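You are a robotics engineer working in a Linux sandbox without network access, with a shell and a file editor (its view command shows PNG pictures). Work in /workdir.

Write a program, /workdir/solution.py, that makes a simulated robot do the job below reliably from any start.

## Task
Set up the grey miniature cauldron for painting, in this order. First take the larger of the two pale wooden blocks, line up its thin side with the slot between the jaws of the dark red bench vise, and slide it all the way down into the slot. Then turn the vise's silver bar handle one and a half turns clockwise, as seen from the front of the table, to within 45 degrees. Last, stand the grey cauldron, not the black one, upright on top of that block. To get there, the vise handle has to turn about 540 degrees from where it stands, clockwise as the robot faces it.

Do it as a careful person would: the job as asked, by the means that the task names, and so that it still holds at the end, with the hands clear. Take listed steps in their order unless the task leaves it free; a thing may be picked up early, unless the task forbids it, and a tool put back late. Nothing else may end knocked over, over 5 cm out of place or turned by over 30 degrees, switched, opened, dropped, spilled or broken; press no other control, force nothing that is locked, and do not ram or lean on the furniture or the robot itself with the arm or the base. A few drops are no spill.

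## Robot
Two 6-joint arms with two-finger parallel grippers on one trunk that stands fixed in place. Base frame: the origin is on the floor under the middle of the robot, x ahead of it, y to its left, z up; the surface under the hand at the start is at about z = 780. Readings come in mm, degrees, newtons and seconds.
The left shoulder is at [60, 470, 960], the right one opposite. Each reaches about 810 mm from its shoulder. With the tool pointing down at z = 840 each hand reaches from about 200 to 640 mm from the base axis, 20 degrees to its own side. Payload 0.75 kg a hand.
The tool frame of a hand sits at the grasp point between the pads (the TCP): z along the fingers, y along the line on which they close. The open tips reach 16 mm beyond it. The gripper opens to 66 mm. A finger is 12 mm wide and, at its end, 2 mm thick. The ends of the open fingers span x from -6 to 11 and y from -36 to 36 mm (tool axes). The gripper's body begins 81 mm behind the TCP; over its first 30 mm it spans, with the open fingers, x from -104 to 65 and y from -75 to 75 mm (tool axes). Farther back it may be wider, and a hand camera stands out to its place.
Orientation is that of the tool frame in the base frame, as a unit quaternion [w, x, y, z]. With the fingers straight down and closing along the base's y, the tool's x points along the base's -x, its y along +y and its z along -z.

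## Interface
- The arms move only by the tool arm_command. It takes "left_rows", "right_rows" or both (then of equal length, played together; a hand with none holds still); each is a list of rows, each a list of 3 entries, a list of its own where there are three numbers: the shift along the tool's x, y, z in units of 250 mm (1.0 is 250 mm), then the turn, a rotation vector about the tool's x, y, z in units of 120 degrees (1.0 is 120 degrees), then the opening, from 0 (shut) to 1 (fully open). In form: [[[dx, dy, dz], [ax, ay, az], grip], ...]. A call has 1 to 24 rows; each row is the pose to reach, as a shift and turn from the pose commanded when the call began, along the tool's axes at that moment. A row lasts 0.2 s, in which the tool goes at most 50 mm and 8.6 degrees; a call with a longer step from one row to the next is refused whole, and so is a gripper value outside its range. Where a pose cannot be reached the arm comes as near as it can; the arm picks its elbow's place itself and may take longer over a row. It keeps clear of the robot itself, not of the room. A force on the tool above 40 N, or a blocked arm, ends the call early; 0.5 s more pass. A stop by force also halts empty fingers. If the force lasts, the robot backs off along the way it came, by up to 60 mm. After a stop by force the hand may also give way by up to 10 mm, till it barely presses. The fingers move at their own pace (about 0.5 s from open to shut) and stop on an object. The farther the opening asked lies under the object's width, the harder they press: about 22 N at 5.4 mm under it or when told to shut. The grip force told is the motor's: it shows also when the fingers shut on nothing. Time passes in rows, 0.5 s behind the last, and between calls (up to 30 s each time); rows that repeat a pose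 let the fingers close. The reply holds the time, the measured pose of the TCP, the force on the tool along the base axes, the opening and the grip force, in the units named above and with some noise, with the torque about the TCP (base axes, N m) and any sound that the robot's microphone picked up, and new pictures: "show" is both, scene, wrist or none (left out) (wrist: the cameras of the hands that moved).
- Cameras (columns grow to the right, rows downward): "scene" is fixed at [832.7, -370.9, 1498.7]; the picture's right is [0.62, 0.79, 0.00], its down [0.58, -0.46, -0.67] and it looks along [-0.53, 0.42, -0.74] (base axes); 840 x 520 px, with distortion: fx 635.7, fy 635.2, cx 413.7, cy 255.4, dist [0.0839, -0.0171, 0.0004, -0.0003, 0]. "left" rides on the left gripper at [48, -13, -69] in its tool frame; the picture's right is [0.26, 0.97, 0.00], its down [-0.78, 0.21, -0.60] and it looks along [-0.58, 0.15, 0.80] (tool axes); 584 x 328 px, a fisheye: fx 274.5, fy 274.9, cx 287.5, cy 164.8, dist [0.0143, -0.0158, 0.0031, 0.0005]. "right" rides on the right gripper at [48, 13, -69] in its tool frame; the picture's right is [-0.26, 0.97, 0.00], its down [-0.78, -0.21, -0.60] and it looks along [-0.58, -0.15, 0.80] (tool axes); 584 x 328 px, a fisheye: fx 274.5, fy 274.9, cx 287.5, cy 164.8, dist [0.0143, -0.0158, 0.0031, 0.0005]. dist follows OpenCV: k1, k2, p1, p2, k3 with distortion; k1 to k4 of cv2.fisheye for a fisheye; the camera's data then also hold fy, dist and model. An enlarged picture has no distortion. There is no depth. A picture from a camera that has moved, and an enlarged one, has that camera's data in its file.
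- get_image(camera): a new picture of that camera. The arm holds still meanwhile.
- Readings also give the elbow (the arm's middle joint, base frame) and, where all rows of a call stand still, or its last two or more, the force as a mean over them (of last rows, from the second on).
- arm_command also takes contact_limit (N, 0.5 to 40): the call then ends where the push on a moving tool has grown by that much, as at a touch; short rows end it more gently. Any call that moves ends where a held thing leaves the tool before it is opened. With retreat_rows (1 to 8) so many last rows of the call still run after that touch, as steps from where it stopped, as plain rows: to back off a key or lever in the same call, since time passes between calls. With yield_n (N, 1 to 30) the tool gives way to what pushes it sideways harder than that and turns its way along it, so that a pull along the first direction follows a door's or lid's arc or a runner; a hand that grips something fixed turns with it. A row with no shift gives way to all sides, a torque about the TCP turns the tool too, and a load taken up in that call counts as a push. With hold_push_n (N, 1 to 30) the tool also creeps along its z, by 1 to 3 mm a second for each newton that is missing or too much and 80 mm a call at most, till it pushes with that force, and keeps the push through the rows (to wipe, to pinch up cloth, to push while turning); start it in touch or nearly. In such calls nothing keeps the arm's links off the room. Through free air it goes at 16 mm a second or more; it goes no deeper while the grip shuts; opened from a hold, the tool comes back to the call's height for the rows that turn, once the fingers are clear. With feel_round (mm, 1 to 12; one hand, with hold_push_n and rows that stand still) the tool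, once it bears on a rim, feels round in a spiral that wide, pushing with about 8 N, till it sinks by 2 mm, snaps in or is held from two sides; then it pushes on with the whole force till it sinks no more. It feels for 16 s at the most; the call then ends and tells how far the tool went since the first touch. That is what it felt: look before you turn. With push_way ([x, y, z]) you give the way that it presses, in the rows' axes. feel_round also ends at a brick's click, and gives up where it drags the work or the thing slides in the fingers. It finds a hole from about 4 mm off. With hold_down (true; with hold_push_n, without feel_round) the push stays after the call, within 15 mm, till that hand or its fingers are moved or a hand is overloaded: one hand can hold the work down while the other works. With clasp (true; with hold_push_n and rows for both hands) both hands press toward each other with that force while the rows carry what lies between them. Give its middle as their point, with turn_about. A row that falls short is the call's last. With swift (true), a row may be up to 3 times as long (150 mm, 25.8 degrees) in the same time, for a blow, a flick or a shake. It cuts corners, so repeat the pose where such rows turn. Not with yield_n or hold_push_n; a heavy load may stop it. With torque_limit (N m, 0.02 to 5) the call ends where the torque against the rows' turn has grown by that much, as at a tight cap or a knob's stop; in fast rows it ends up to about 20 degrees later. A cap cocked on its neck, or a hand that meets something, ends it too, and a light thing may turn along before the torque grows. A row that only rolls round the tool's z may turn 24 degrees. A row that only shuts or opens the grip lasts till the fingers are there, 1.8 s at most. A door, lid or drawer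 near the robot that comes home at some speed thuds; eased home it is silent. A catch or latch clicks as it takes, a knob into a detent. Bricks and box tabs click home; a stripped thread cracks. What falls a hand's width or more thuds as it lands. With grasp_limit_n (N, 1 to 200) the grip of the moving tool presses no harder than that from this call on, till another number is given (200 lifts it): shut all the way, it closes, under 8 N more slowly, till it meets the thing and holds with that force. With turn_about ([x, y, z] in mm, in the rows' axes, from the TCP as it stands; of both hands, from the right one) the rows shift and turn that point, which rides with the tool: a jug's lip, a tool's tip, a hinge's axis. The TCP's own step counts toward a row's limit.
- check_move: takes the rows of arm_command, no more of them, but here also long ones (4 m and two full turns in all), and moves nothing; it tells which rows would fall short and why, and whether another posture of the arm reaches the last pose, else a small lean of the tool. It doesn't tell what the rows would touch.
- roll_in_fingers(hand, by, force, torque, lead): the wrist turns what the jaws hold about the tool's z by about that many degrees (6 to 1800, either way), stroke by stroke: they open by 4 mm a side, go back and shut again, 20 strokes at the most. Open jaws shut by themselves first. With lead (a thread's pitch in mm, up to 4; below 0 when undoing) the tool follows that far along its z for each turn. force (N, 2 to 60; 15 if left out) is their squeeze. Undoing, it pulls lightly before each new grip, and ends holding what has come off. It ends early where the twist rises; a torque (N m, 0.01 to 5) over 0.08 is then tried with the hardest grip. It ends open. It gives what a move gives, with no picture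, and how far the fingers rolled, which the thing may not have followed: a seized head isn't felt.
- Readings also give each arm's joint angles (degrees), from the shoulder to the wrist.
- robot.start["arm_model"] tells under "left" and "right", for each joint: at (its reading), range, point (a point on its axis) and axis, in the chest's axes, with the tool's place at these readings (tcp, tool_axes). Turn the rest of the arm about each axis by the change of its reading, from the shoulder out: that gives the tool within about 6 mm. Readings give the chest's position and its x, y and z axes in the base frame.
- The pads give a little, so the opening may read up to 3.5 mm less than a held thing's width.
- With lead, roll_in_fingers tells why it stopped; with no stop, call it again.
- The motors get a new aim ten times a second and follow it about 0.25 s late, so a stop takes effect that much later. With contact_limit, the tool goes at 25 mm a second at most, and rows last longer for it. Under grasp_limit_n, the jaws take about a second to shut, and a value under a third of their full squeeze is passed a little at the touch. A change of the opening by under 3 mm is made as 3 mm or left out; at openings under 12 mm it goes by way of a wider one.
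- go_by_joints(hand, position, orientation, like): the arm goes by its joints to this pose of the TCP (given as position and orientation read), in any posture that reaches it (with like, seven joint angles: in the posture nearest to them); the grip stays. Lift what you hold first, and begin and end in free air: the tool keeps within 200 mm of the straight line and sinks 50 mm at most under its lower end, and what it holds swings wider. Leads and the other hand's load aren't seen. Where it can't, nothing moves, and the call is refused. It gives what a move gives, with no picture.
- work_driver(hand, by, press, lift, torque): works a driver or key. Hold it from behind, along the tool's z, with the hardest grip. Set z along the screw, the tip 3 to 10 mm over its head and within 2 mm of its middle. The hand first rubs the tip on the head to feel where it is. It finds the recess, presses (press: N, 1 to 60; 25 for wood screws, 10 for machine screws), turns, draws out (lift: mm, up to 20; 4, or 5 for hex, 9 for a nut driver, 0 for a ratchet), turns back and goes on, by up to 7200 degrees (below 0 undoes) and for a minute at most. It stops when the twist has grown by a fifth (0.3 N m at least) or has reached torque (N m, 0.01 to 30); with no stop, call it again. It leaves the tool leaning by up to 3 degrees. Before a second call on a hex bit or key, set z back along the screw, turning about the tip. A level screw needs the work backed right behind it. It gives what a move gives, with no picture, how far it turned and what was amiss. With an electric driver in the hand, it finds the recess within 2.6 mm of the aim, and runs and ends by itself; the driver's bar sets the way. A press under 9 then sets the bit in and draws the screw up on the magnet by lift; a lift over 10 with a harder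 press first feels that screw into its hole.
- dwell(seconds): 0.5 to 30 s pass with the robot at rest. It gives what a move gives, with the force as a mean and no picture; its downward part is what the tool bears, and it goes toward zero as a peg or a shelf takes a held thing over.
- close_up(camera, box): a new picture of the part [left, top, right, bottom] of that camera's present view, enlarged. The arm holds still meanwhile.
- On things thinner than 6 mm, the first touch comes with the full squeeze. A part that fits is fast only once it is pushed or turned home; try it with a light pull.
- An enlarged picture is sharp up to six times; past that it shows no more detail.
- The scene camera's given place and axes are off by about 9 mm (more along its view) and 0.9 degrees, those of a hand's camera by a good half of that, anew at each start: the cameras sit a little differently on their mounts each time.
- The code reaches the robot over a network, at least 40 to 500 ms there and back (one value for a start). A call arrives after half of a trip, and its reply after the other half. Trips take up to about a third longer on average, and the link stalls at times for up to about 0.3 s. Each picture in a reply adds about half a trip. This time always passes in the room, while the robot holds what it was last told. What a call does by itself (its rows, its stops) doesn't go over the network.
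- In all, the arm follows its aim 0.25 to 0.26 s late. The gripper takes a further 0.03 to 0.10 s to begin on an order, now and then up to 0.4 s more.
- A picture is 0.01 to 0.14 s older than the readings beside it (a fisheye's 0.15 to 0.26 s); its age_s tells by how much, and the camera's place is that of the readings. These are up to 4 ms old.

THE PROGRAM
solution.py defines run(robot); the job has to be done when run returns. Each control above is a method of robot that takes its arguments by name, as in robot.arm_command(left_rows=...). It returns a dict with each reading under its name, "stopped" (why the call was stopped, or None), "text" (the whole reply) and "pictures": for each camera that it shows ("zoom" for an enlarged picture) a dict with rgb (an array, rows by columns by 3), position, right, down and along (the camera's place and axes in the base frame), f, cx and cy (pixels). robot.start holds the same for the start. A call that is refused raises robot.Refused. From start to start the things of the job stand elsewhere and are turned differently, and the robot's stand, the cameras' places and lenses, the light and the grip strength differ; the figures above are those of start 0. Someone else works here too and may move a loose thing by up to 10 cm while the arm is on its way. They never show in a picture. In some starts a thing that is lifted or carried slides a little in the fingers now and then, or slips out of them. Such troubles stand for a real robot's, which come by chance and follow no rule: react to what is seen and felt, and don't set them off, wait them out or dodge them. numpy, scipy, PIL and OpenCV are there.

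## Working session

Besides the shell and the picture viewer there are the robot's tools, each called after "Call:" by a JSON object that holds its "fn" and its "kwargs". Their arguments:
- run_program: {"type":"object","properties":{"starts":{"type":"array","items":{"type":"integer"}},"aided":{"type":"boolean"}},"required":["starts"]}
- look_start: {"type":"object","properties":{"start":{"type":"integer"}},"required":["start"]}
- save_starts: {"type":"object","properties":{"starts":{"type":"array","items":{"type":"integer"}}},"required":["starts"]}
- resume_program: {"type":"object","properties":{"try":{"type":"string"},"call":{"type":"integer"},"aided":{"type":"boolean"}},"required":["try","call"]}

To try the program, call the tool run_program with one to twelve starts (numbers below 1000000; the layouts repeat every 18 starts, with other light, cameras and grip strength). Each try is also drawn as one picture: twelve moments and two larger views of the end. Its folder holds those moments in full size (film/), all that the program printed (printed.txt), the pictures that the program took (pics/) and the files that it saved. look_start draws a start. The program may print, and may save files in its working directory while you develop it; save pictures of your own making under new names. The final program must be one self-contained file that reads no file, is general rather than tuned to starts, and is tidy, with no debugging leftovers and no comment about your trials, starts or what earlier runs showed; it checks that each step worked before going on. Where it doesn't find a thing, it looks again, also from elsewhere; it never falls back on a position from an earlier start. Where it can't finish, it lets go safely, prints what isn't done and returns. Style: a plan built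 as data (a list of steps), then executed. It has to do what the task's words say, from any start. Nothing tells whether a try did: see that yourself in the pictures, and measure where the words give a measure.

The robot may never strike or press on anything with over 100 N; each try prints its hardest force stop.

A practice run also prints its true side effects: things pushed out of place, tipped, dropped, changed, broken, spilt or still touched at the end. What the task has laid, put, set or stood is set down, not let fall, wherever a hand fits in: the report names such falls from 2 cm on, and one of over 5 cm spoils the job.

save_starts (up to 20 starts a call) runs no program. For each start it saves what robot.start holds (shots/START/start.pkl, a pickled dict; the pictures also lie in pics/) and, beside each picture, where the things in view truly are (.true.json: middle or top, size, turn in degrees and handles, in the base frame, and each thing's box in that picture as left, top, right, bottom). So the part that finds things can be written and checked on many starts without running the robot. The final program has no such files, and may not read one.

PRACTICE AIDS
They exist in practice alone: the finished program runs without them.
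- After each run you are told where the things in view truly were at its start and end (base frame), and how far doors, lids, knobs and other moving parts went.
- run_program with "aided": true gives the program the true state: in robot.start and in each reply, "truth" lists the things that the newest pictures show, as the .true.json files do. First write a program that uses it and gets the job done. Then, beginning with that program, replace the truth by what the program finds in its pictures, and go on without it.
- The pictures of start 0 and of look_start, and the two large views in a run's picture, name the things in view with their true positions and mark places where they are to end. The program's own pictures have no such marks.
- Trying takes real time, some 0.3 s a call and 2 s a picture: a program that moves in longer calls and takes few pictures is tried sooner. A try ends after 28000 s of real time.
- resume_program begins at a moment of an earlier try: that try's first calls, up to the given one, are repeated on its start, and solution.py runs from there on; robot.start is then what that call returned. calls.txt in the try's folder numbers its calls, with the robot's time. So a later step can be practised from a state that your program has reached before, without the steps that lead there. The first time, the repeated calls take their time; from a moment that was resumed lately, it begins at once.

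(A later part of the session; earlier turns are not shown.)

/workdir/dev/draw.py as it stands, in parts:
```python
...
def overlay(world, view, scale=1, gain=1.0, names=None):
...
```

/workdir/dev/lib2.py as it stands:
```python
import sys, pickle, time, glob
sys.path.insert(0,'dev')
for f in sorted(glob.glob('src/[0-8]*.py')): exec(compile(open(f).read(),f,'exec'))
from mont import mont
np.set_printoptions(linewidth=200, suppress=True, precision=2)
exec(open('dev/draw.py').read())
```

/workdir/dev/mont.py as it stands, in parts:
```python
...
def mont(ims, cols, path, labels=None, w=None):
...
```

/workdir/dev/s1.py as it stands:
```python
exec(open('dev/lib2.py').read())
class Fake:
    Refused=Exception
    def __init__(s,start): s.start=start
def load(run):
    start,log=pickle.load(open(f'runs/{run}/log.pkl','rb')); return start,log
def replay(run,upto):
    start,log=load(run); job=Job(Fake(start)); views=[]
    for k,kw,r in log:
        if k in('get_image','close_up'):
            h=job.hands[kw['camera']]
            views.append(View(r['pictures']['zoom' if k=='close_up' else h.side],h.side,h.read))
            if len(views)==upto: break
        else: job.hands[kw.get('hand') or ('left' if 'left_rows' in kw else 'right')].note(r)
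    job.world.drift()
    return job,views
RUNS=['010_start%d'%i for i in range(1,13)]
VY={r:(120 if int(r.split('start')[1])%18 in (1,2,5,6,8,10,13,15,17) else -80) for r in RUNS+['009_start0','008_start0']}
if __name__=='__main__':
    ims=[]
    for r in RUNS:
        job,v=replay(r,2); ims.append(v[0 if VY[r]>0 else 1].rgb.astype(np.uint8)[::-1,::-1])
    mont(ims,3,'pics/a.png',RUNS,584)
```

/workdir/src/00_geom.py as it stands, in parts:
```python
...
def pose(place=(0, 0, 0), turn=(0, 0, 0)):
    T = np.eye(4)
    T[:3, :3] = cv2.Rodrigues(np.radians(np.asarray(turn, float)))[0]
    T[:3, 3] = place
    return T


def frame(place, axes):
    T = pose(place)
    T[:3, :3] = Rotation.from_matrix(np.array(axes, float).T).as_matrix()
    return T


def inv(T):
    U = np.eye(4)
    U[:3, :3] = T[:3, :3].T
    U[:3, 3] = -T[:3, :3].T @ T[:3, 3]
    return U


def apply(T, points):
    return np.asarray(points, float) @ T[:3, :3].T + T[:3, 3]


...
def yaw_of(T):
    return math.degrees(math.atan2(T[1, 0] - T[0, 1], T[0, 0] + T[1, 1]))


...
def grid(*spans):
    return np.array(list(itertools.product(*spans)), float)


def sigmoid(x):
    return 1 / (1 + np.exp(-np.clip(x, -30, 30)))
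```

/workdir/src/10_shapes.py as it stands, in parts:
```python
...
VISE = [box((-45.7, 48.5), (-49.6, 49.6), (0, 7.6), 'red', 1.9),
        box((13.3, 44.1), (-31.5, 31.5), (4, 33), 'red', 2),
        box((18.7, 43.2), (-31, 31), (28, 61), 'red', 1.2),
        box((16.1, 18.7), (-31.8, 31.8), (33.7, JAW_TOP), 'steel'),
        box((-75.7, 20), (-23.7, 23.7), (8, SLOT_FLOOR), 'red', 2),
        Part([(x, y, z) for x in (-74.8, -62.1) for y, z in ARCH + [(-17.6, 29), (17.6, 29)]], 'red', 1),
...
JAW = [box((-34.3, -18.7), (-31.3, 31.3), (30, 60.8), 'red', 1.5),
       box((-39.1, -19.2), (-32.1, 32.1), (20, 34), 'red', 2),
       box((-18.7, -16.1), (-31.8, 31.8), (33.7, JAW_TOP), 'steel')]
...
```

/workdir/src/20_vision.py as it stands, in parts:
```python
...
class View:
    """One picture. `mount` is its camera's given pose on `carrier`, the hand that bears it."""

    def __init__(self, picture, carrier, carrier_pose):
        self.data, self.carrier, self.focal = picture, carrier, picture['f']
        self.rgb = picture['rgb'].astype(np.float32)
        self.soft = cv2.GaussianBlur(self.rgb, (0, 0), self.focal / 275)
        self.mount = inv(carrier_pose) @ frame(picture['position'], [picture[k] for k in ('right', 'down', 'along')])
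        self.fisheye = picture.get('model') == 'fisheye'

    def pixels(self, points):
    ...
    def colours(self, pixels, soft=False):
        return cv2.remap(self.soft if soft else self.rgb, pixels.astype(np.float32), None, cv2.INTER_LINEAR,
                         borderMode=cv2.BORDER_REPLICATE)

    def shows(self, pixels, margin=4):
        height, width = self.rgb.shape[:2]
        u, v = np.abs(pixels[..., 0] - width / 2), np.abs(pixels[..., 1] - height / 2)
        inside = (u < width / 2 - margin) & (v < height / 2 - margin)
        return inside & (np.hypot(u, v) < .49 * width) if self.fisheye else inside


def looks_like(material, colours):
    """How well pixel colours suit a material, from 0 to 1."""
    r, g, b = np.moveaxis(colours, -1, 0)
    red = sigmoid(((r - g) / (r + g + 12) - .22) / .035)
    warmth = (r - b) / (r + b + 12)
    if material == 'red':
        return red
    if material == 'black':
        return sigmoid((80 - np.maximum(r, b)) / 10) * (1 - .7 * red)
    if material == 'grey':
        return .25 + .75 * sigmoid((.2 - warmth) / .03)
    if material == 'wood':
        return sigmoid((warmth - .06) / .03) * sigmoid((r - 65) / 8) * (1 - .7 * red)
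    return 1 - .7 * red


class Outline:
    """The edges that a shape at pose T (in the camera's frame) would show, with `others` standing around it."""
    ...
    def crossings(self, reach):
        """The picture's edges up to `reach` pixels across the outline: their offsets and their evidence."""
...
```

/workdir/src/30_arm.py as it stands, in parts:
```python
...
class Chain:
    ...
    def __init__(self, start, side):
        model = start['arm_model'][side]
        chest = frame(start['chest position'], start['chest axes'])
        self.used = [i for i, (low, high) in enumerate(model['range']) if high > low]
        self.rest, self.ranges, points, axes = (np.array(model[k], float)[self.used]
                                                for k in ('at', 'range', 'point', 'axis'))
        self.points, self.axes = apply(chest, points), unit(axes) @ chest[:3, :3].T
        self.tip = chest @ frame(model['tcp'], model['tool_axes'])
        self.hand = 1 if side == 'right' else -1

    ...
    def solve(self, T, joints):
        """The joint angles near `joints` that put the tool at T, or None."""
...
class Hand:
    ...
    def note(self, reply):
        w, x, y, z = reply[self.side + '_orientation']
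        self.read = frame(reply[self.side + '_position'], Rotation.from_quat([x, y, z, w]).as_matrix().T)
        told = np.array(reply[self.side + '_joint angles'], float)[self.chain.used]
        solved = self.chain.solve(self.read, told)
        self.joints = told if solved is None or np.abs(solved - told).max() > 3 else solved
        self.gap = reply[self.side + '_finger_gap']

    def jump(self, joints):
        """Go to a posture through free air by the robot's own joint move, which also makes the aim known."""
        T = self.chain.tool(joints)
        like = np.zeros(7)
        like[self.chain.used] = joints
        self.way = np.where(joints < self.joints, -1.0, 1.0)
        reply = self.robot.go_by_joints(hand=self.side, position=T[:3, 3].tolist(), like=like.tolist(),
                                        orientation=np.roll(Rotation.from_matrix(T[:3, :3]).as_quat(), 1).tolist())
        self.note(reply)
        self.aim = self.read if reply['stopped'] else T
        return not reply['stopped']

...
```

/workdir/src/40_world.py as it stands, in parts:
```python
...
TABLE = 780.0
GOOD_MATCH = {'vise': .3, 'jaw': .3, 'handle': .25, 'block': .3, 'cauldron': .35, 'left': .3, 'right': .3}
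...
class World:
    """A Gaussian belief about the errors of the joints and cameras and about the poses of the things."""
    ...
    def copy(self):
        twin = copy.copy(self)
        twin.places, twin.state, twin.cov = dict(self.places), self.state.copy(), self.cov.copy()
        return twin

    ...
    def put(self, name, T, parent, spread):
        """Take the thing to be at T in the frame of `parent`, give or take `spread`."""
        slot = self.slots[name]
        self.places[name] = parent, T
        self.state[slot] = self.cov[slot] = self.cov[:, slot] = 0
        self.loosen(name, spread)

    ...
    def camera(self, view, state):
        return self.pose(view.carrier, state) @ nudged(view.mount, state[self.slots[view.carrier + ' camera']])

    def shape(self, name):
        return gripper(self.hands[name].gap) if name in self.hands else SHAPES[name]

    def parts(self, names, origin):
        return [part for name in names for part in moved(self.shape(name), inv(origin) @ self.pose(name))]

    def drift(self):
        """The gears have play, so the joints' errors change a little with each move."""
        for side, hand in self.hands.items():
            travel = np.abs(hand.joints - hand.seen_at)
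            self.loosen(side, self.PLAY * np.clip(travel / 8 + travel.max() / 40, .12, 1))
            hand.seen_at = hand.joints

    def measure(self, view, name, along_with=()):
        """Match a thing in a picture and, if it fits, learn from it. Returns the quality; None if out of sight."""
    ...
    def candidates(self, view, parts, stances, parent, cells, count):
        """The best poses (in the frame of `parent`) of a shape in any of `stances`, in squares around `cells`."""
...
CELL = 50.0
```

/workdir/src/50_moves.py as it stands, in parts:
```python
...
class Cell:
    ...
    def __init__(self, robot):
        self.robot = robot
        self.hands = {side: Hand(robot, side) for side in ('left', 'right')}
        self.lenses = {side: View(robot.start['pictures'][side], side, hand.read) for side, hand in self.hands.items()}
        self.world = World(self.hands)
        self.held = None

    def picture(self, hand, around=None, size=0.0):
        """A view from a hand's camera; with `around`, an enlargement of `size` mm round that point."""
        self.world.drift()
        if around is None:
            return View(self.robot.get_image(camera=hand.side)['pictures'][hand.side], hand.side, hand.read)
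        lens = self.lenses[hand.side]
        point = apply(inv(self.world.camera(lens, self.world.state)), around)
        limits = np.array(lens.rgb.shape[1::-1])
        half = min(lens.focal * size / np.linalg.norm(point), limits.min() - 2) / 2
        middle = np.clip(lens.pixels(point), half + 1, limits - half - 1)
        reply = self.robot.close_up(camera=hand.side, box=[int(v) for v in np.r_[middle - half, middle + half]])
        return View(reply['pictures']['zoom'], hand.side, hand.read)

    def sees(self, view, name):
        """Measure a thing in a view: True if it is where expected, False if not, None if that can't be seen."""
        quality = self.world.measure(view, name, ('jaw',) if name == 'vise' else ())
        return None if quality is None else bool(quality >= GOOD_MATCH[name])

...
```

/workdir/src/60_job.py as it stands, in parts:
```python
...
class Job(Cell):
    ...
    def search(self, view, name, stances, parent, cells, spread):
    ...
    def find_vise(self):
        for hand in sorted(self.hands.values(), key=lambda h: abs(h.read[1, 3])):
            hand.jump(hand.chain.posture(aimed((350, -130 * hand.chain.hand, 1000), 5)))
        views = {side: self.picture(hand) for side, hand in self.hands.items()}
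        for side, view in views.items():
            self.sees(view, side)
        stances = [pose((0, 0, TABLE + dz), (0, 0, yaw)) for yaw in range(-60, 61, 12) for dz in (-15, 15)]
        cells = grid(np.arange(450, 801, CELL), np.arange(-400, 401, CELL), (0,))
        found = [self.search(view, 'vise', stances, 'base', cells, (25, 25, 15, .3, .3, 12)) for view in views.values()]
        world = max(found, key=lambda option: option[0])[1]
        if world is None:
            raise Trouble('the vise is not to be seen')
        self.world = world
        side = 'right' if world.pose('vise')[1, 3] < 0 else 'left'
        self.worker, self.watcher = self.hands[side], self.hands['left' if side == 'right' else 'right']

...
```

View /workdir/pics/a.png

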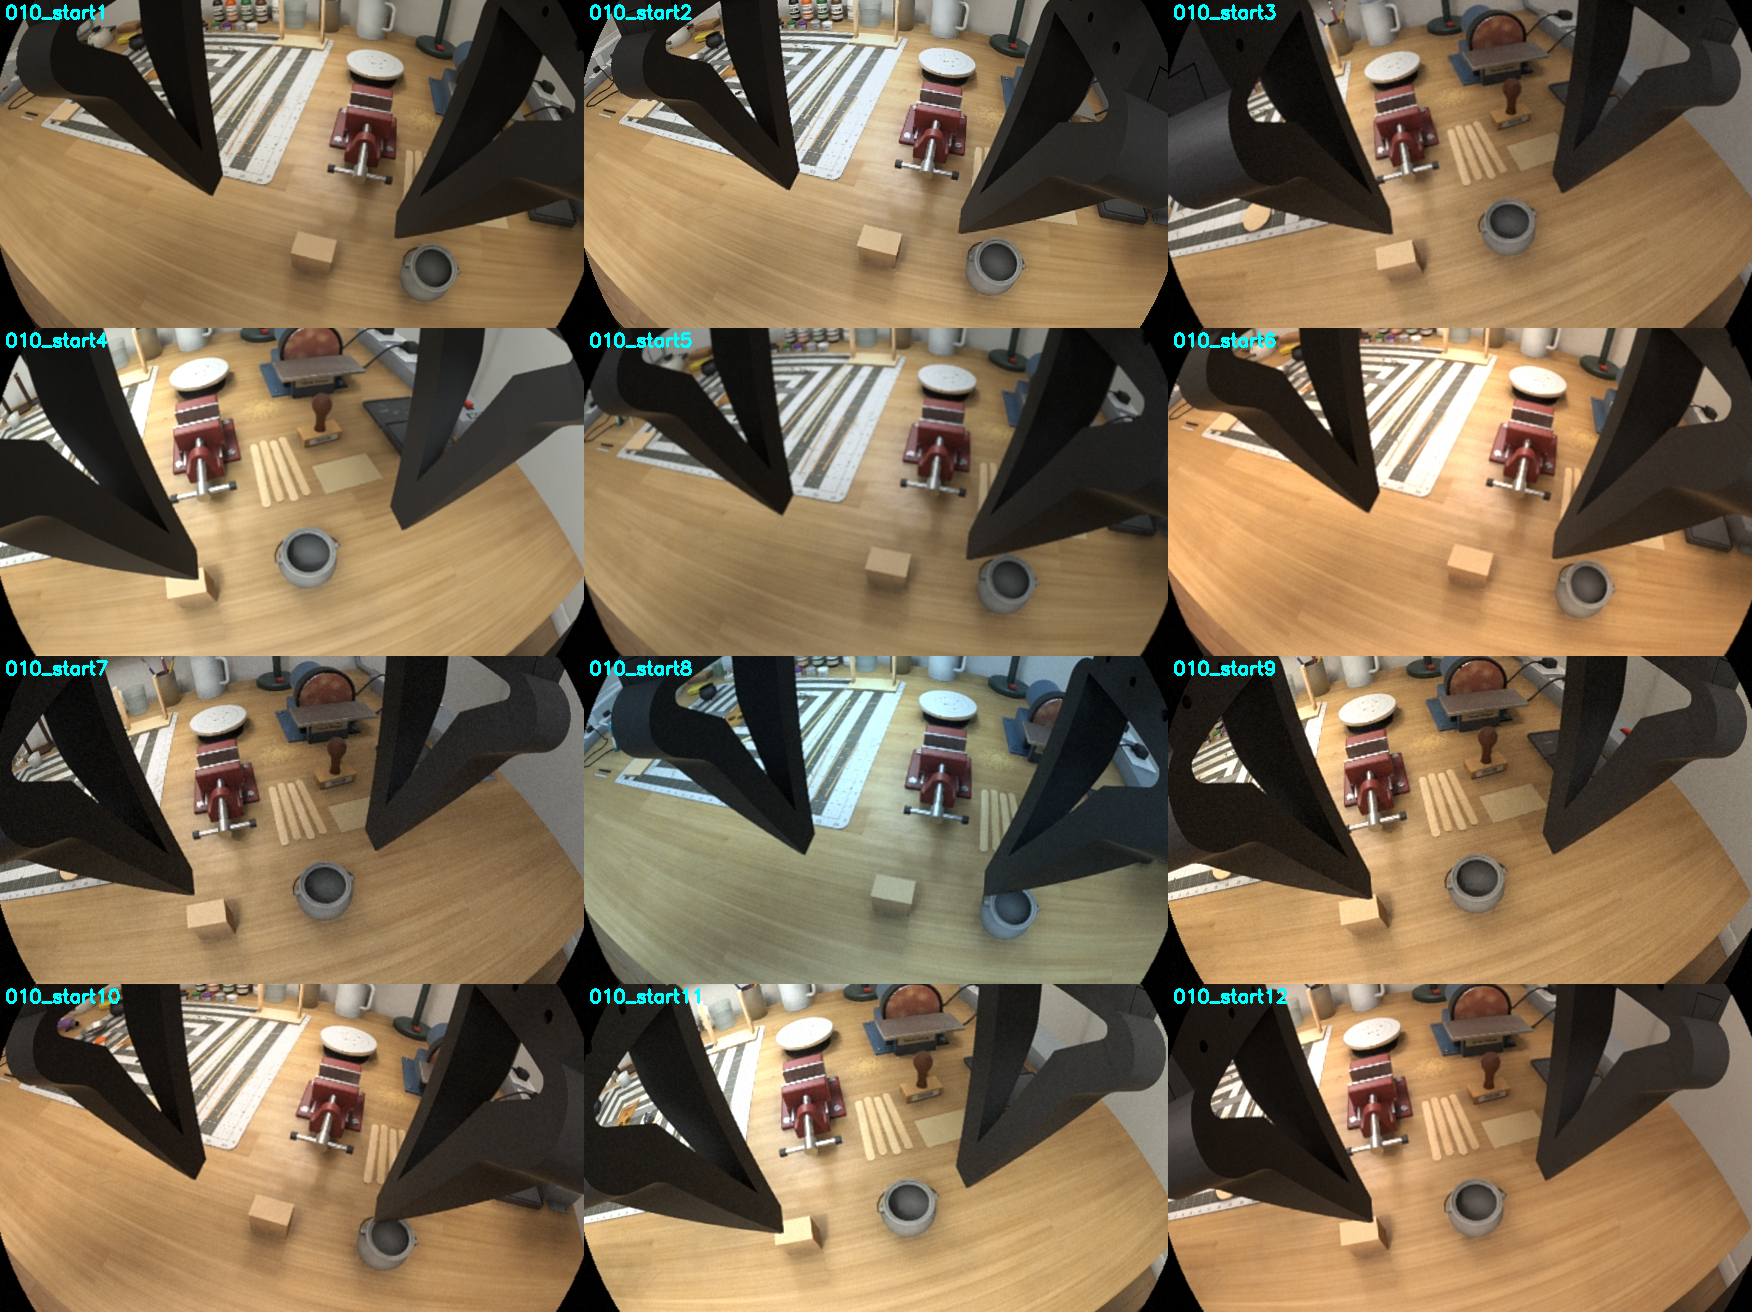

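```bash
cd /workdir && cat > dev/s2.py <<'EOF'
exec(open('dev/s1.py').read().split("if __name__")[0])
for r in RUNS:
    start,log=load(r)
    job,v=replay(r,4); out=[]
    for k in (0,1,3):
        view=v[k]; cam=frame(view.data['position'],[view.data[x] for x in ('right','down','along')])
        pts=grid(np.arange(340,481,10),cam[1,3]+np.arange(-100,101,10),(780,))
        px=view.pixels(apply(inv(cam),pts))[None]; c=view.colours(px)[view.shows(px)]
        out.append(np.median(c,0).round())
    print(r,*out)
EOF
python3 dev/s2.py
```

```text
010_start1 [149. 119.  80.] [170. 128.  84.] [142. 113.  77.]
010_start2 [170. 141. 103.] [193. 148.  96.] [185. 152. 112.]
010_start3 [181. 144. 100.] [172. 137.  95.] [178. 141.  99.]
010_start4 [179. 147. 105.] [191. 162. 119.] [174. 146. 107.]
010_start5 [140. 117.  84.] [165. 130.  85.] [132. 111.  81.]
010_start6 [203. 150.  98.] [170. 123.  77.] [189. 139.  92.]
010_start7 [171. 140.  98.] [162. 133.  96.] [151. 124.  89.]
010_start8 [135. 135. 110.] [156. 123.  85.] [129. 130. 108.]
010_start9 [207. 172. 120.] [183. 145.  98.] [176. 137.  93.]
010_start10 [172. 133.  91.] [187. 147.  98.] [193. 150. 104.]
010_start11 [171. 138.  97.] [213. 176. 128.] [198. 165. 118.]
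010_start12 [168. 137.  97.] [193. 145.  99.] [188. 141.  95.]
```

```bash
cd /workdir && python3 - <<'EOF'
s=open('src/20_vision.py').read()
s=s.replace('''    def __init__(self, picture, carrier, carrier_pose):
        self.data, self.carrier, self.focal = picture, carrier, picture['f']
        self.rgb = picture['rgb'].astype(np.float32)
''','''    def __init__(self, picture, carrier, carrier_pose, balance=1.0):
        self.data, self.carrier, self.focal = picture, carrier, picture['f']
        self.rgb = (picture['rgb'] * balance).astype(np.float32)
''')
s=s.replace('''def looks_like(material''','''def white_balance(view, carrier_pose):
    """The gains that give the bare table top in front of a hand its usual colour."""
    bare = grid(np.arange(340, 481, 10), carrier_pose[1, 3] + np.arange(-100, 101, 10), (TABLE,))
    at = view.pixels(apply(inv(carrier_pose @ view.mount), bare))[None]
    return np.array([178, 142, 100]) / np.maximum(np.median(view.colours(at)[view.shows(at)], axis=0), 20)


def looks_like(material''')
open('src/20_vision.py','w').write(s)
s=open('dev/s1.py').read()
s=s.replace('''            views.append(View(r['pictures']['zoom' if k=='close_up' else h.side],h.side,h.read))
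''','''            p=r['pictures']['zoom' if k=='close_up' else h.side]
            if h.side not in bal: bal[h.side]=white_balance(View(p,h.side,h.read),h.read)
            views.append(View(p,h.side,h.read,bal[h.side]))
''').replace("views=[]\n","views=[]; bal={}\n")
open('dev/s1.py','w').write(s)
EOF
cat > dev/s3.py <<'EOF'
exec(open('dev/s1.py').read().split("if __name__")[0])
ims=[];lab=[]
for r in RUNS:
    job,v=replay(r,3); view=v[0 if VY[r]>0 else 1]; zoom=v[2]
    job.sees(view,view.carrier)
    t=time.time()
    stances = [pose((0, 0, TABLE + dz), (0, 0, yaw)) for yaw in range(-60, 61, 12) for dz in (-15, 15)]
    cells = grid(np.arange(450, 801, CELL), np.arange(-400, 401, CELL), (0,))
    res=[]
    for T in job.world.candidates(view, VISE+JAW, stances, 'base', cells, 6):
        w=job.world.copy(); w.put('vise',T,'base',(25,25,15,.3,.3,12)); w.put('jaw',np.eye(4),'vise',(.5,.01,.01,.01,.01,.01))
        GOOD_MATCH['vise']=.1
        q=w.measure(view,'vise',('jaw',)) or 0
        res.append((q,T,w))
    print(r,round(time.time()-t,1),*['%.2f (%d %d %d %d)'%(q,T[0,3]-631,T[1,3]-VY[r],T[2,3]-780,yaw_of(T)) for q,T,w in res])
    q,T,w=max(res,key=lambda x:x[0])
    qs=[w.measure(zoom,'vise',('jaw',)) for _ in range(2)]
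    print('     zoom',np.round(qs,2),w.pose('vise')[:3,3]-(631,VY[r],780),round(yaw_of(w.pose('vise')),1))
    ims.append(overlay(w,zoom,1,1.1)); lab.append(r)
mont(ims[:6],3,'pics/a.png',lab,584)
EOF
python3 dev/s3.py
```

```text
010_start1 3.7 0.45 (4 -22 -15 0) 0.20 (4 -37 -15 -12) 0.33 (-41 -17 15 0) 0.11 (-1 -15 -15 36) 0.10 (-13 -5 -15 36) 0.08 (-41 -15 15 36)
     zoom [0.04 0.04] [ -4.26 -16.83  -7.46] -2.0
010_start2 3.3 0.45 (6 -5 -15 0) 0.44 (-31 -2 15 0) 0.18 (11 -17 -15 -12) 0.09 (-36 2 15 36) 0.44 (-8 -5 -15 0) 0.46 (24 -2 15 0)
     zoom [0.48 0.51] [ 4.47 30.8   3.52] 5.5
010_start3 4.0 0.36 (11 -20 -15 0) 0.38 (-21 -20 15 0) 0.37 (46 -17 -15 0) 0.19 (11 -25 -15 12) 0.11 (-1 -2 -15 48) 0.09 (-8 -17 -15 59)
     zoom [0.45 0.45] [  9.59 -13.18   7.44] -2.3
010_start4 2.9 0.32 (16 15 15 0) 0.22 (49 20 -15 0) 0.22 (41 20 -15 0) 0.14 (29 12 15 12) 0.13 (91 22 -15 -12) 0.15 (94 22 -15 0)
     zoom [0.31 0.32] [-11.53  20.32   6.99] 2.8
010_start5 3.0 0.36 (-8 -5 15 0) 0.37 (26 -5 -15 0) 0.19 (54 -5 -15 0) 0.35 (-6 -5 15 0) 0.15 (-16 -22 15 -12) 0.10 (14 12 -15 48)
     zoom [0.45 0.45] [-2.82 16.14 -4.58] 2.9
010_start6 2.9 0.40 (19 -10 -15 0) 0.40 (-16 -7 15 0) 0.14 (14 -15 -15 12) 0.16 (-23 -25 15 -12) 0.19 (46 -10 -15 0) 0.09 (-28 -5 15 24)
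     zoom [0.04 0.04] [ -2.32 -14.11  -7.14] -0.3
010_start7 3.3 0.43 (19 -10 -15 0) 0.45 (-18 -12 15 0) 0.18 (14 -15 -15 12) 0.26 (56 -7 -15 0) 0.14 (-26 -17 15 12) 0.46 (-3 -10 15 0)
     zoom [0.46 0.46] [  5.18 -11.02   7.24] -1.4
010_start8 2.9 0.43 (-1 -2 15 0) 0.22 (49 -2 -15 0) 0.43 (-8 -2 15 0) 0.26 (31 -2 -15 0) 0.16 (51 2 -15 -12) 0.11 (1 -20 15 36)
     zoom [0.42 0.43] [-8.99 -7.11  5.19] -0.9
010_start9 3.7 0.40 (4 10 15 0) 0.24 (34 15 -15 0) 0.22 (44 15 -15 0) 0.17 (51 5 -15 12) 0.40 (-8 10 15 0) 0.13 (74 0 -15 -24)
     zoom [0.41 0.42] [-8.53  3.92  2.5 ] -0.0
010_start10 2.9 0.31 (16 22 -15 0) 0.40 (-21 20 15 0) 0.22 (19 15 -15 -12) 0.19 (16 0 -15 -12) 0.13 (-23 2 15 -12) 0.25 (49 25 -15 0)
     zoom [0.5 0.5] [ 5.36 -4.06  8.84] -0.2
010_start11 3.4 0.32 (16 -17 15 0) 0.21 (46 -12 -15 0) 0.18 (74 -20 -15 12) 0.21 (41 -12 -15 0) 0.16 (16 -25 15 12) 0.12 (89 -27 -15 -12)
     zoom [0.33 0.35] [  1.95 -11.02   8.41] -4.0
010_start12 3.4 0.38 (11 5 15 0) 0.38 (9 2 15 0) 0.23 (39 10 -15 0) 0.23 (44 7 -15 0) 0.39 (-8 5 15 0) 0.16 (64 10 -15 12)
     zoom [0.41 0.41] [-8.83  0.72  3.57] -1.1
```

View /workdir/pics/a.png

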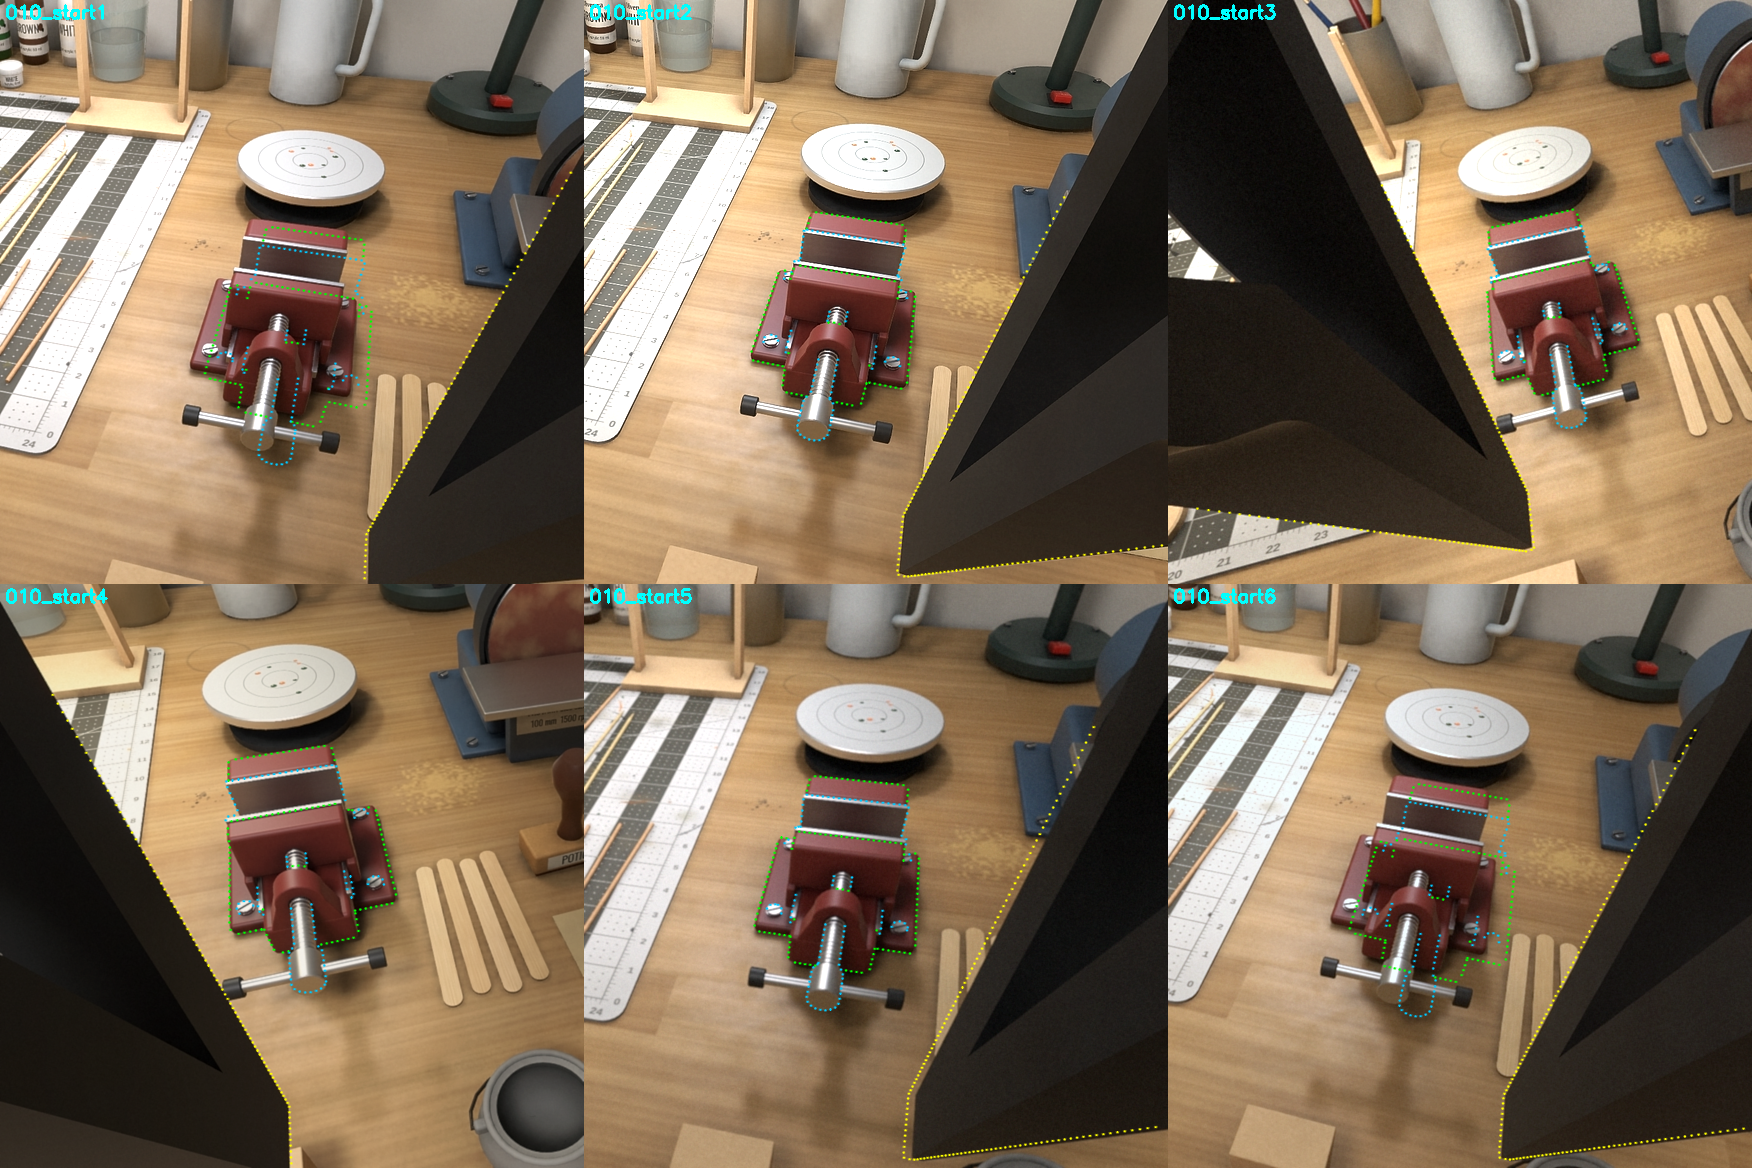

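```bash
cd /workdir && cat > dev/s4.py <<'EOF'
exec(open('dev/s1.py').read().split("if __name__")[0])
for r in ['010_start1','010_start5','010_start6','010_start2']:
    start,log=load(r); print(r)
    for k,kw,rep in log:
        p=next(iter(rep['pictures'].values())) if rep.get('pictures') else None
        print('  ',k,kw.get('hand') or kw.get('camera'),rep.get('clock'),rep.get('left_position'),rep.get('left_joint angles'),None if p is None else (np.round(p['position'],1),p.get('age_s')))
print(log[2][2].keys(), log[2][2]['text'][:600])
print(open('runs/010_start1/calls.txt').read()[:1500])
EOF
python3 dev/s4.py
```

```text
010_start1
   go_by_joints right 1.4 [353.1, 224.6, 1046.3] [39.9, 4.8, 0.0, 86.8, 0.0, 89.1, 39.8] None
   go_by_joints left 2.4 [347.7, 134.6, 995.3] [50.9, 15.6, 0.0, 81.8, -3.3, 80.8, 51.2] None
   get_image left None None None (array([ 295.9,  120.4, 1061.7]), 0.254)
   get_image right None None None (array([ 297.8, -112.8, 1047.7]), 0.208)
   close_up left None None None (array([ 296.1,  119.8, 1061.6]), 0.25)
   go_by_joints right 4.3 [348.4, 132.8, 994.8] [51.1, 15.7, 0.0, 81.6, -3.6, 80.6, 51.6] None
   go_by_joints left 5.2 [341.3, 93.6, 979.4] [53.3, 23.3, 0.0, 73.0, -0.2, 84.3, 53.5] None
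   get_image left None None None (array([ 294.1,   79.6, 1049.6]), 0.252)
   close_up left None None None (array([ 294. ,   79.1, 1049.7]), 0.245)
010_start5
   go_by_joints right 1.3 [346.5, 235.5, 1071.5] [39.3, 2.5, 0.0, 84.8, 0.0, 93.2, 39.3] None
   go_by_joints left 2.5 [347.6, 134.9, 994.9] [51.0, 15.5, 0.0, 82.0, -3.7, 80.7, 51.7] None
   get_image left None None None (array([ 295. ,  120.1, 1061.3]), 0.171)
   get_image right None None None (array([ 298.3, -114.1, 1046.3]), 0.202)
   close_up left None None None (array([ 295. ,  119. , 1061.2]), 0.178)
   go_by_joints right 4.8 [348.3, 132.5, 994.5] [51.2, 15.8, 0.0, 81.7, -3.8, 80.6, 51.8] None
   go_by_joints left 5.8 [340.9, 93.7, 979.0] [53.3, 23.4, 0.0, 72.9, 0.0, 84.4, 53.1] None
   get_image left None None None (array([ 293.5,   80. , 1049.9]), 0.186)
   close_up left None None None (array([ 293.5,   79.9, 1049.9]), 0.179)
010_start6
   go_by_joints right 1.2 [356.0, 219.7, 1028.7] [40.3, 6.2, 0.0, 88.3, -0.1, 86.4, 40.1] None
   go_by_joints left 2.2 [347.5, 134.4, 993.2] [51.1, 15.8, 0.0, 81.9, -3.8, 80.8, 51.5] None
   get_image left None None None (array([ 294.8,  120.1, 1059.8]), 0.241)
   get_image right None None None (array([ 297.7, -114. , 1046.4]), 0.206)
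   close_up left None None None (array([ 294.6,  119.7, 1059.9]), 0.238)
   go_by_joints right 3.9 [347.5, 132.9, 993.5] [51.3, 15.9, 0.0, 81.7, -3.9, 80.7, 51.6] None
   go_by_joints left 4.8 [340.2, 93.7, 978.9] [53.4, 23.4, 0.0, 73.0, -0.2, 84.5, 53.1] None
   get_image left None None None (array([ 292.5,   80.6, 1049.5]), 0.239)
   close_up left None None None (array([ 292.6,   80.5, 1049.4]), 0.24)
010_start2
   go_by_joints right 1.3 [395.6, 241.8, 1043.2] [34.3, 9.5, 0.0, 81.1, -0.1, 90.1, 34.2] None
   go_by_joints left 2.4 [349.5, 133.4, 996.2] [51.0, 15.9, 0.0, 81.2, -3.7, 81.0, 51.6] None
   get_image left None None None (array([ 296.7,  118.9, 1062.6]), 0.18)
   get_image right None None None (array([ 297.7, -114.2, 1046.9]), 0.229)
   close_up left None None None (array([ 296.7,  118.5, 1062.5]), 0.189)
   go_by_joints right 4.3 [349.5, 132.0, 995.9] [51.1, 16.0, 0.0, 81.2, -3.8, 80.8, 51.7] None
   go_by_joints left 5.2 [340.9, 93.3, 979.1] [53.5, 23.4, 0.0, 72.8, -0.4, 84.4, 53.3] None
   get_image left None None None (array([ 293.2,   79.1, 1049.3]), 0.184)
   close_up left None None None (array([ 293.2,   78.9, 1049.3]), 0.18)
dict_keys(['stopped', 'text', 'taken', 'truth', 'pictures']) taken
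1 1.4 s go_by_joints
2 2.4 s go_by_joints
3 2.5 s get_image
4 2.7 s get_image
5 2.8 s close_up
6 4.3 s go_by_joints
7 5.2 s go_by_joints
8 5.4 s get_image
9 5.5 s close_up
```

```bash
cd /workdir && cat > dev/s5.py <<'EOF'
exec(open('dev/s1.py').read().split("if __name__")[0])
import collections
old=looks_like
def new(material, colours):
    r, g, b = np.moveaxis(colours, -1, 0)
    red = sigmoid((np.minimum(r - g, r - 2 * g + b) / (r + g + 12) - .09) / .025)
    warmth = (r - b) / (r + b + 12)
    if material == 'red': return red
    if material == 'black': return sigmoid((80 - np.maximum(r, b)) / 10) * (1 - .7 * red)
    if material == 'grey': return .25 + .75 * sigmoid((.2 - warmth) / .03)
    if material == 'wood': return sigmoid((warmth - .06) / .03) * sigmoid((r - 65) / 8) * (1 - .7 * red)
    return 1 - .7 * red
stat=collections.defaultdict(list); ims=[]
for r in RUNS:
    job,v=replay(r,4); view=v[3]
    job.sees(view,view.carrier)
    stances = [pose((0, 0, TABLE + dz), (0, 0, yaw)) for yaw in range(-12, 13, 6) for dz in (-15,0, 15)]
    cells = grid(np.arange(600, 701, CELL), VY[r]+np.arange(-50, 51, CELL), (0,))
    looks_like=new
    q,w=job.search(view,'vise',stances,'base',cells,(25,25,15,.3,.3,12))
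    out=[]
    for f in (old,new):
        looks_like=f
        out.append(w.copy().measure(view,'vise',('jaw',)))
        cam=w.camera(view,w.state)
        o=Outline(view,VISE+JAW,inv(cam)@w.pose('vise'),w.parts(['left','right'],cam))
        off,sc=o.crossings(3); sc=sc*(np.abs(off)<1.3)
        for a,b,s in zip(o.inner,o.outer,sc.max(1)): stat[f.__name__,a,b].append(s)
    print(r,round(q,2),np.round(out,2))
    im=cv2.resize(np.clip(view.rgb,0,255).astype(np.uint8),None,fx=5,fy=5,interpolation=cv2.INTER_CUBIC)
    for (x,y),s in zip((o.pixels+.5)*5-.5,sc.max(1)): cv2.circle(im,(int(x),int(y)),3,(int(255*(1-s)),int(255*s),255*(s<.3)),-1)
    c=(o.pixels.mean(0)*5).astype(int); ims.append(im[max(0,c[1]-330):c[1]+330,c[0]-290:c[0]+290][::-1,::-1])
for k in sorted(stat): print(k,len(stat[k])//12,np.mean(stat[k]).round(2))
mont(ims[:3],3,'pics/a.png',None,580)
EOF
sed -i 's/255\*(s<.3))/255*int(s<.3))/' dev/s5.py; python3 dev/s5.py
```

```text
010_start1 0.62 [0.47 0.63]
010_start2 0.61 [0.4 0.6]
010_start3 0.56 [0.43 0.57]
010_start4 0.4 [0.26 0.4 ]
010_start5 0.55 [0.39 0.55]
010_start6 0.55 [0.37 0.55]
010_start7 0.63 [0.5  0.63]
010_start8 0.65 [0.43 0.64]
010_start9 0.62 [0.42 0.63]
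010_start10 0.55 [0.39 0.58]
010_start11 0.56 [0.37 0.59]
010_start12 0.58 [0.43 0.61]
('looks_like', np.str_('red'), np.str_('')) 51 0.51
('looks_like', np.str_('red'), np.str_('steel')) 13 0.33
('looks_like', np.str_('steel'), np.str_('')) 21 0.76
('looks_like', np.str_('steel'), np.str_('red')) 37 0.45
('new', np.str_('red'), np.str_('')) 51 0.79
('new', np.str_('red'), np.str_('steel')) 13 0.79
('new', np.str_('steel'), np.str_('')) 21 0.7
('new', np.str_('steel'), np.str_('red')) 37 0.63
```

View /workdir/pics/a.png

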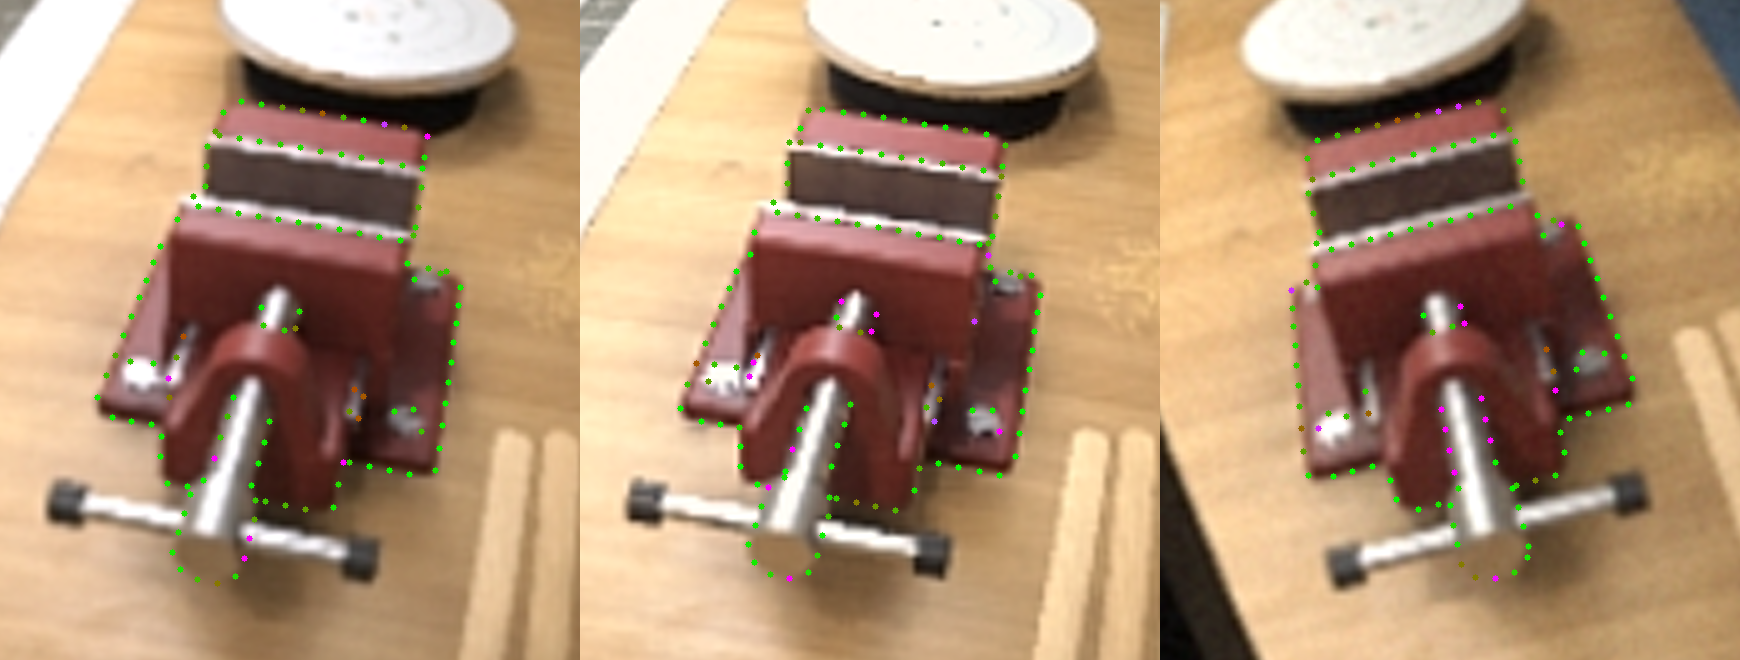

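```bash
cd /workdir && python3 - <<'EOF'
s=open('src/20_vision.py').read()
s=s.replace("red = sigmoid(((r - g) / (r + g + 12) - .22) / .035)","red = sigmoid((np.minimum(r - g, r - 2 * g + b) / (r + g + 12) - .09) / .025)")
open('src/20_vision.py','w').write(s)
s=open('src/30_arm.py').read()
s=s.replace('''        self.note(reply)
        self.aim = self.read if reply['stopped'] else T
''','''        self.note(self.robot.dwell(seconds=.6))
        self.aim = self.read if reply['stopped'] else T
''')
s=s.replace('''    def jump(self, joints):''','''    def crept(self, shift):
        """Take note that the arm has come to rest a little off its last reading."""
        joints = self.chain.solve(pose(shift) @ self.read, self.joints)
        if joints is not None:
            self.read, self.joints = pose(shift) @ self.read, joints

    def jump(self, joints):''')
open('src/30_arm.py','w').write(s)
s=open('src/50_moves.py').read()
old=s[s.index("    def picture(self"):s.index("    def sees(self")]
new='''    def picture(self, hand, around=None, size=0.0):
        """A view from a hand's camera; with `around`, an enlargement of `size` mm round that point."""
        lens = self.lenses[hand.side]
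        if around is None:
            picture = self.robot.get_image(camera=hand.side)['pictures'][hand.side]
        else:
            point = apply(inv(self.world.camera(lens, self.world.state)), around)
            limits = np.array(lens.rgb.shape[1::-1])
            half = min(lens.focal * size / np.linalg.norm(point), limits.min() - 2) / 2
            middle = np.clip(lens.pixels(point), half + 1, limits - half - 1)
            reply = self.robot.close_up(camera=hand.side, box=[int(v) for v in np.r_[middle - half, middle + half]])
            picture = reply['pictures']['zoom']
        hand.crept(picture['position'] - (hand.read @ lens.mount)[:3, 3])
        self.world.drift()
        return View(picture, hand.side, hand.read, self.balances[hand.side])

'''
s=s.replace(old,new).replace("        self.world = World(self.hands)\n","        self.balances = {side: 1.0 for side in self.hands}\n        self.world = World(self.hands)\n")
open('src/50_moves.py','w').write(s)
s=open('src/60_job.py').read()
s=s.replace('''        views = {side: self.picture(hand) for side, hand in self.hands.items()}
''','''        for side, hand in self.hands.items():
            self.balances[side] *= white_balance(self.picture(hand), hand.read)
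        views = {side: self.picture(hand) for side, hand in self.hands.items()}
''')
open('src/60_job.py','w').write(s)
EOF
cat > dev/s3.py <<'EOF'
exec(open('dev/s1.py').read().split("if __name__")[0])
GOOD_MATCH['vise']=.1
for r in RUNS+['009_start0']:
  job,v=replay(r,2)
  for view in v:
    job.sees(view,view.carrier)
    t=time.time()
    stances = [pose((0, 0, TABLE + dz), (0, 0, yaw)) for yaw in range(-55, 61, 10) for dz in (-15, 15)]
    cells = grid(np.arange(450, 801, CELL), np.arange(-400, 401, CELL), (0,))
    res=[]
    for T in job.world.candidates(view, VISE+JAW, stances, 'base', cells, 6):
        w=job.world.copy(); w.put('vise',T,'base',(25,25,15,.3,.3,12)); w.put('jaw',np.eye(4),'vise',(.5,.01,.01,.01,.01,.01))
        q=w.measure(view,'vise',('jaw',)) or 0
        res.append((q,T,w))
    print(r[4:],view.carrier[0],round(time.time()-t,1),*['%.2f(%d %d %d)'%(q,T[0,3]-631,T[1,3]-VY[r],yaw_of(T)) for q,T,w in res])
EOF
python3 dev/s3.py
```

```text
start1 l 4.4 0.61(-1 -25 -5) 0.40(1 -20 5) 0.61(-36 -25 -5) 0.50(-36 -12 5) 0.17(1 -47 -14) 0.17(-1 5 14)
start1 r 2.5 0.11(136 -175 -45) 0.13(141 -172 -55) 0.12(129 -190 -55) 0.14(141 -157 -35) 0.12(69 -185 55) 0.09(44 -130 35)
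start2 l 4.0 0.39(11 -2 5) 0.52(9 -7 -5) 0.64(-26 0 5) 0.63(-28 -10 -5) 0.11(1 15 45) 0.62(-13 -5 5)
start2 r 1.9 0.00(94 62 -45) 0.00(64 5 -45) 0.00(61 22 -35) 0.00(101 60 -25) 0.00(51 75 -45) 0.00(189 62 -25)
start3 l 0.0
start3 r 6.0 0.54(9 -22 -5) 0.54(9 -20 5) 0.58(-23 -15 5) 0.57(-28 -27 -5) 0.12(-3 -2 45) 0.26(44 -22 -5)
start4 l 1.5 0.05(89 80 -5) 0.06(41 77 -14) 0.02(69 70 -5) 0.05(74 75 -25) 0.06(11 85 -55) 0.04(56 100 45)
start4 r 3.8 0.42(16 20 5) 0.21(86 32 5) 0.23(41 27 5) 0.32(19 15 -5) 0.21(96 32 5) 0.22(59 15 -5)
start5 l 3.7 0.53(-13 -5 5) 0.52(24 -2 5) 0.29(-13 -10 -5) 0.22(29 -5 -5) 0.28(51 0 5) 0.13(41 -20 25)
start5 r 2.7 0.00(186 132 -55) 0.00(191 110 -35) 0.00(181 105 -45) 0.00(151 105 -45) 0.00(144 105 -55) 0.10(11 -187 -14)
start6 l 3.9 0.58(21 -12 -5) 0.57(-18 -12 -5) 0.32(19 -7 5) 0.57(-21 -2 5) 0.14(34 -25 25) 0.59(-8 -10 -5)
start6 r 2.8 0.10(41 -177 -5) 0.11(111 -125 45) 0.08(26 -170 -14) 0.15(141 -140 -14) 0.15(6 -110 45) 0.13(141 -132 -5)
start7 l 0.9 0.00(86 10 -35) 0.12(81 20 -55) 0.09(84 52 -55) 0.02(81 52 14) 0.03(139 47 -14) 0.03(129 45 -5)
start7 r 4.5 0.61(16 -10 -5) 0.54(14 -10 5) 0.62(-21 -17 -5) 0.62(-21 -12 5) 0.19(16 12 14) 0.17(-26 7 14)
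start8 l 3.6 0.61(-1 0 5) 0.61(-1 5 5) 0.31(34 2 5) 0.31(44 2 5) 0.15(56 -7 25) 0.11(19 12 45)
start8 r 2.5 0.12(131 -185 -45) 0.12(141 -182 -55) 0.13(119 -147 45) 0.14(141 -162 -35) 0.11(89 -137 55) 0.12(81 -175 -55)
start9 l 1.3 0.00(64 0 -55) 0.00(94 2 -55) 0.00(86 0 -55) 0.00(184 -55 55) 0.00(111 -30 -25) 0.00(109 -35 -35)
start9 r 4.9 0.62(4 12 5) 0.32(36 22 5) 0.25(64 22 5) 0.23(6 5 14) 0.33(41 10 -5) 0.18(61 17 14)
start10 l 4.0 0.40(19 22 -5) 0.41(19 27 5) 0.59(-16 27 5) 0.41(-21 15 -5) 0.24(16 0 -14) 0.15(-21 7 14)
start10 r 3.0 0.00(114 57 -45) 0.00(79 87 -45) 0.00(86 80 -55) 0.13(141 -187 -45) 0.12(141 -185 -35) 0.00(91 75 -35)
start11 l 2.0 0.10(59 97 -55) 0.08(59 97 -45) 0.43(164 -35 -55) 0.16(84 40 -14) 0.11(91 72 -14) 0.08(76 92 -25)
start11 r 4.2 0.51(16 -20 -5) 0.34(16 -15 5) 0.26(56 -22 -5) 0.21(76 -17 14) 0.29(41 -20 -5) 0.41(46 -20 -5)
start12 l 0.8 0.00(29 65 -14) 0.05(36 80 -14) 0.05(4 95 -45) 0.04(39 102 -5) 0.07(34 97 -45) 0.07(34 72 -25)
start12 r 4.8 0.59(6 7 5) 0.53(9 2 -5) 0.28(44 17 5) 0.30(41 17 5) 0.17(64 12 14) 0.17(69 27 -14)
start0 l 0.8 0.00(91 -60 55) 0.00(126 -107 55) 0.00(121 -97 45) 0.00(96 -115 -45) 0.00(59 -142 -55) 0.00(141 -145 25)
start0 r 5.5 0.59(9 15 5) 0.64(-28 10 5) 0.31(14 20 14) 0.30(-28 15 14) 0.15(24 2 35) 0.59(-8 12 5)
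```

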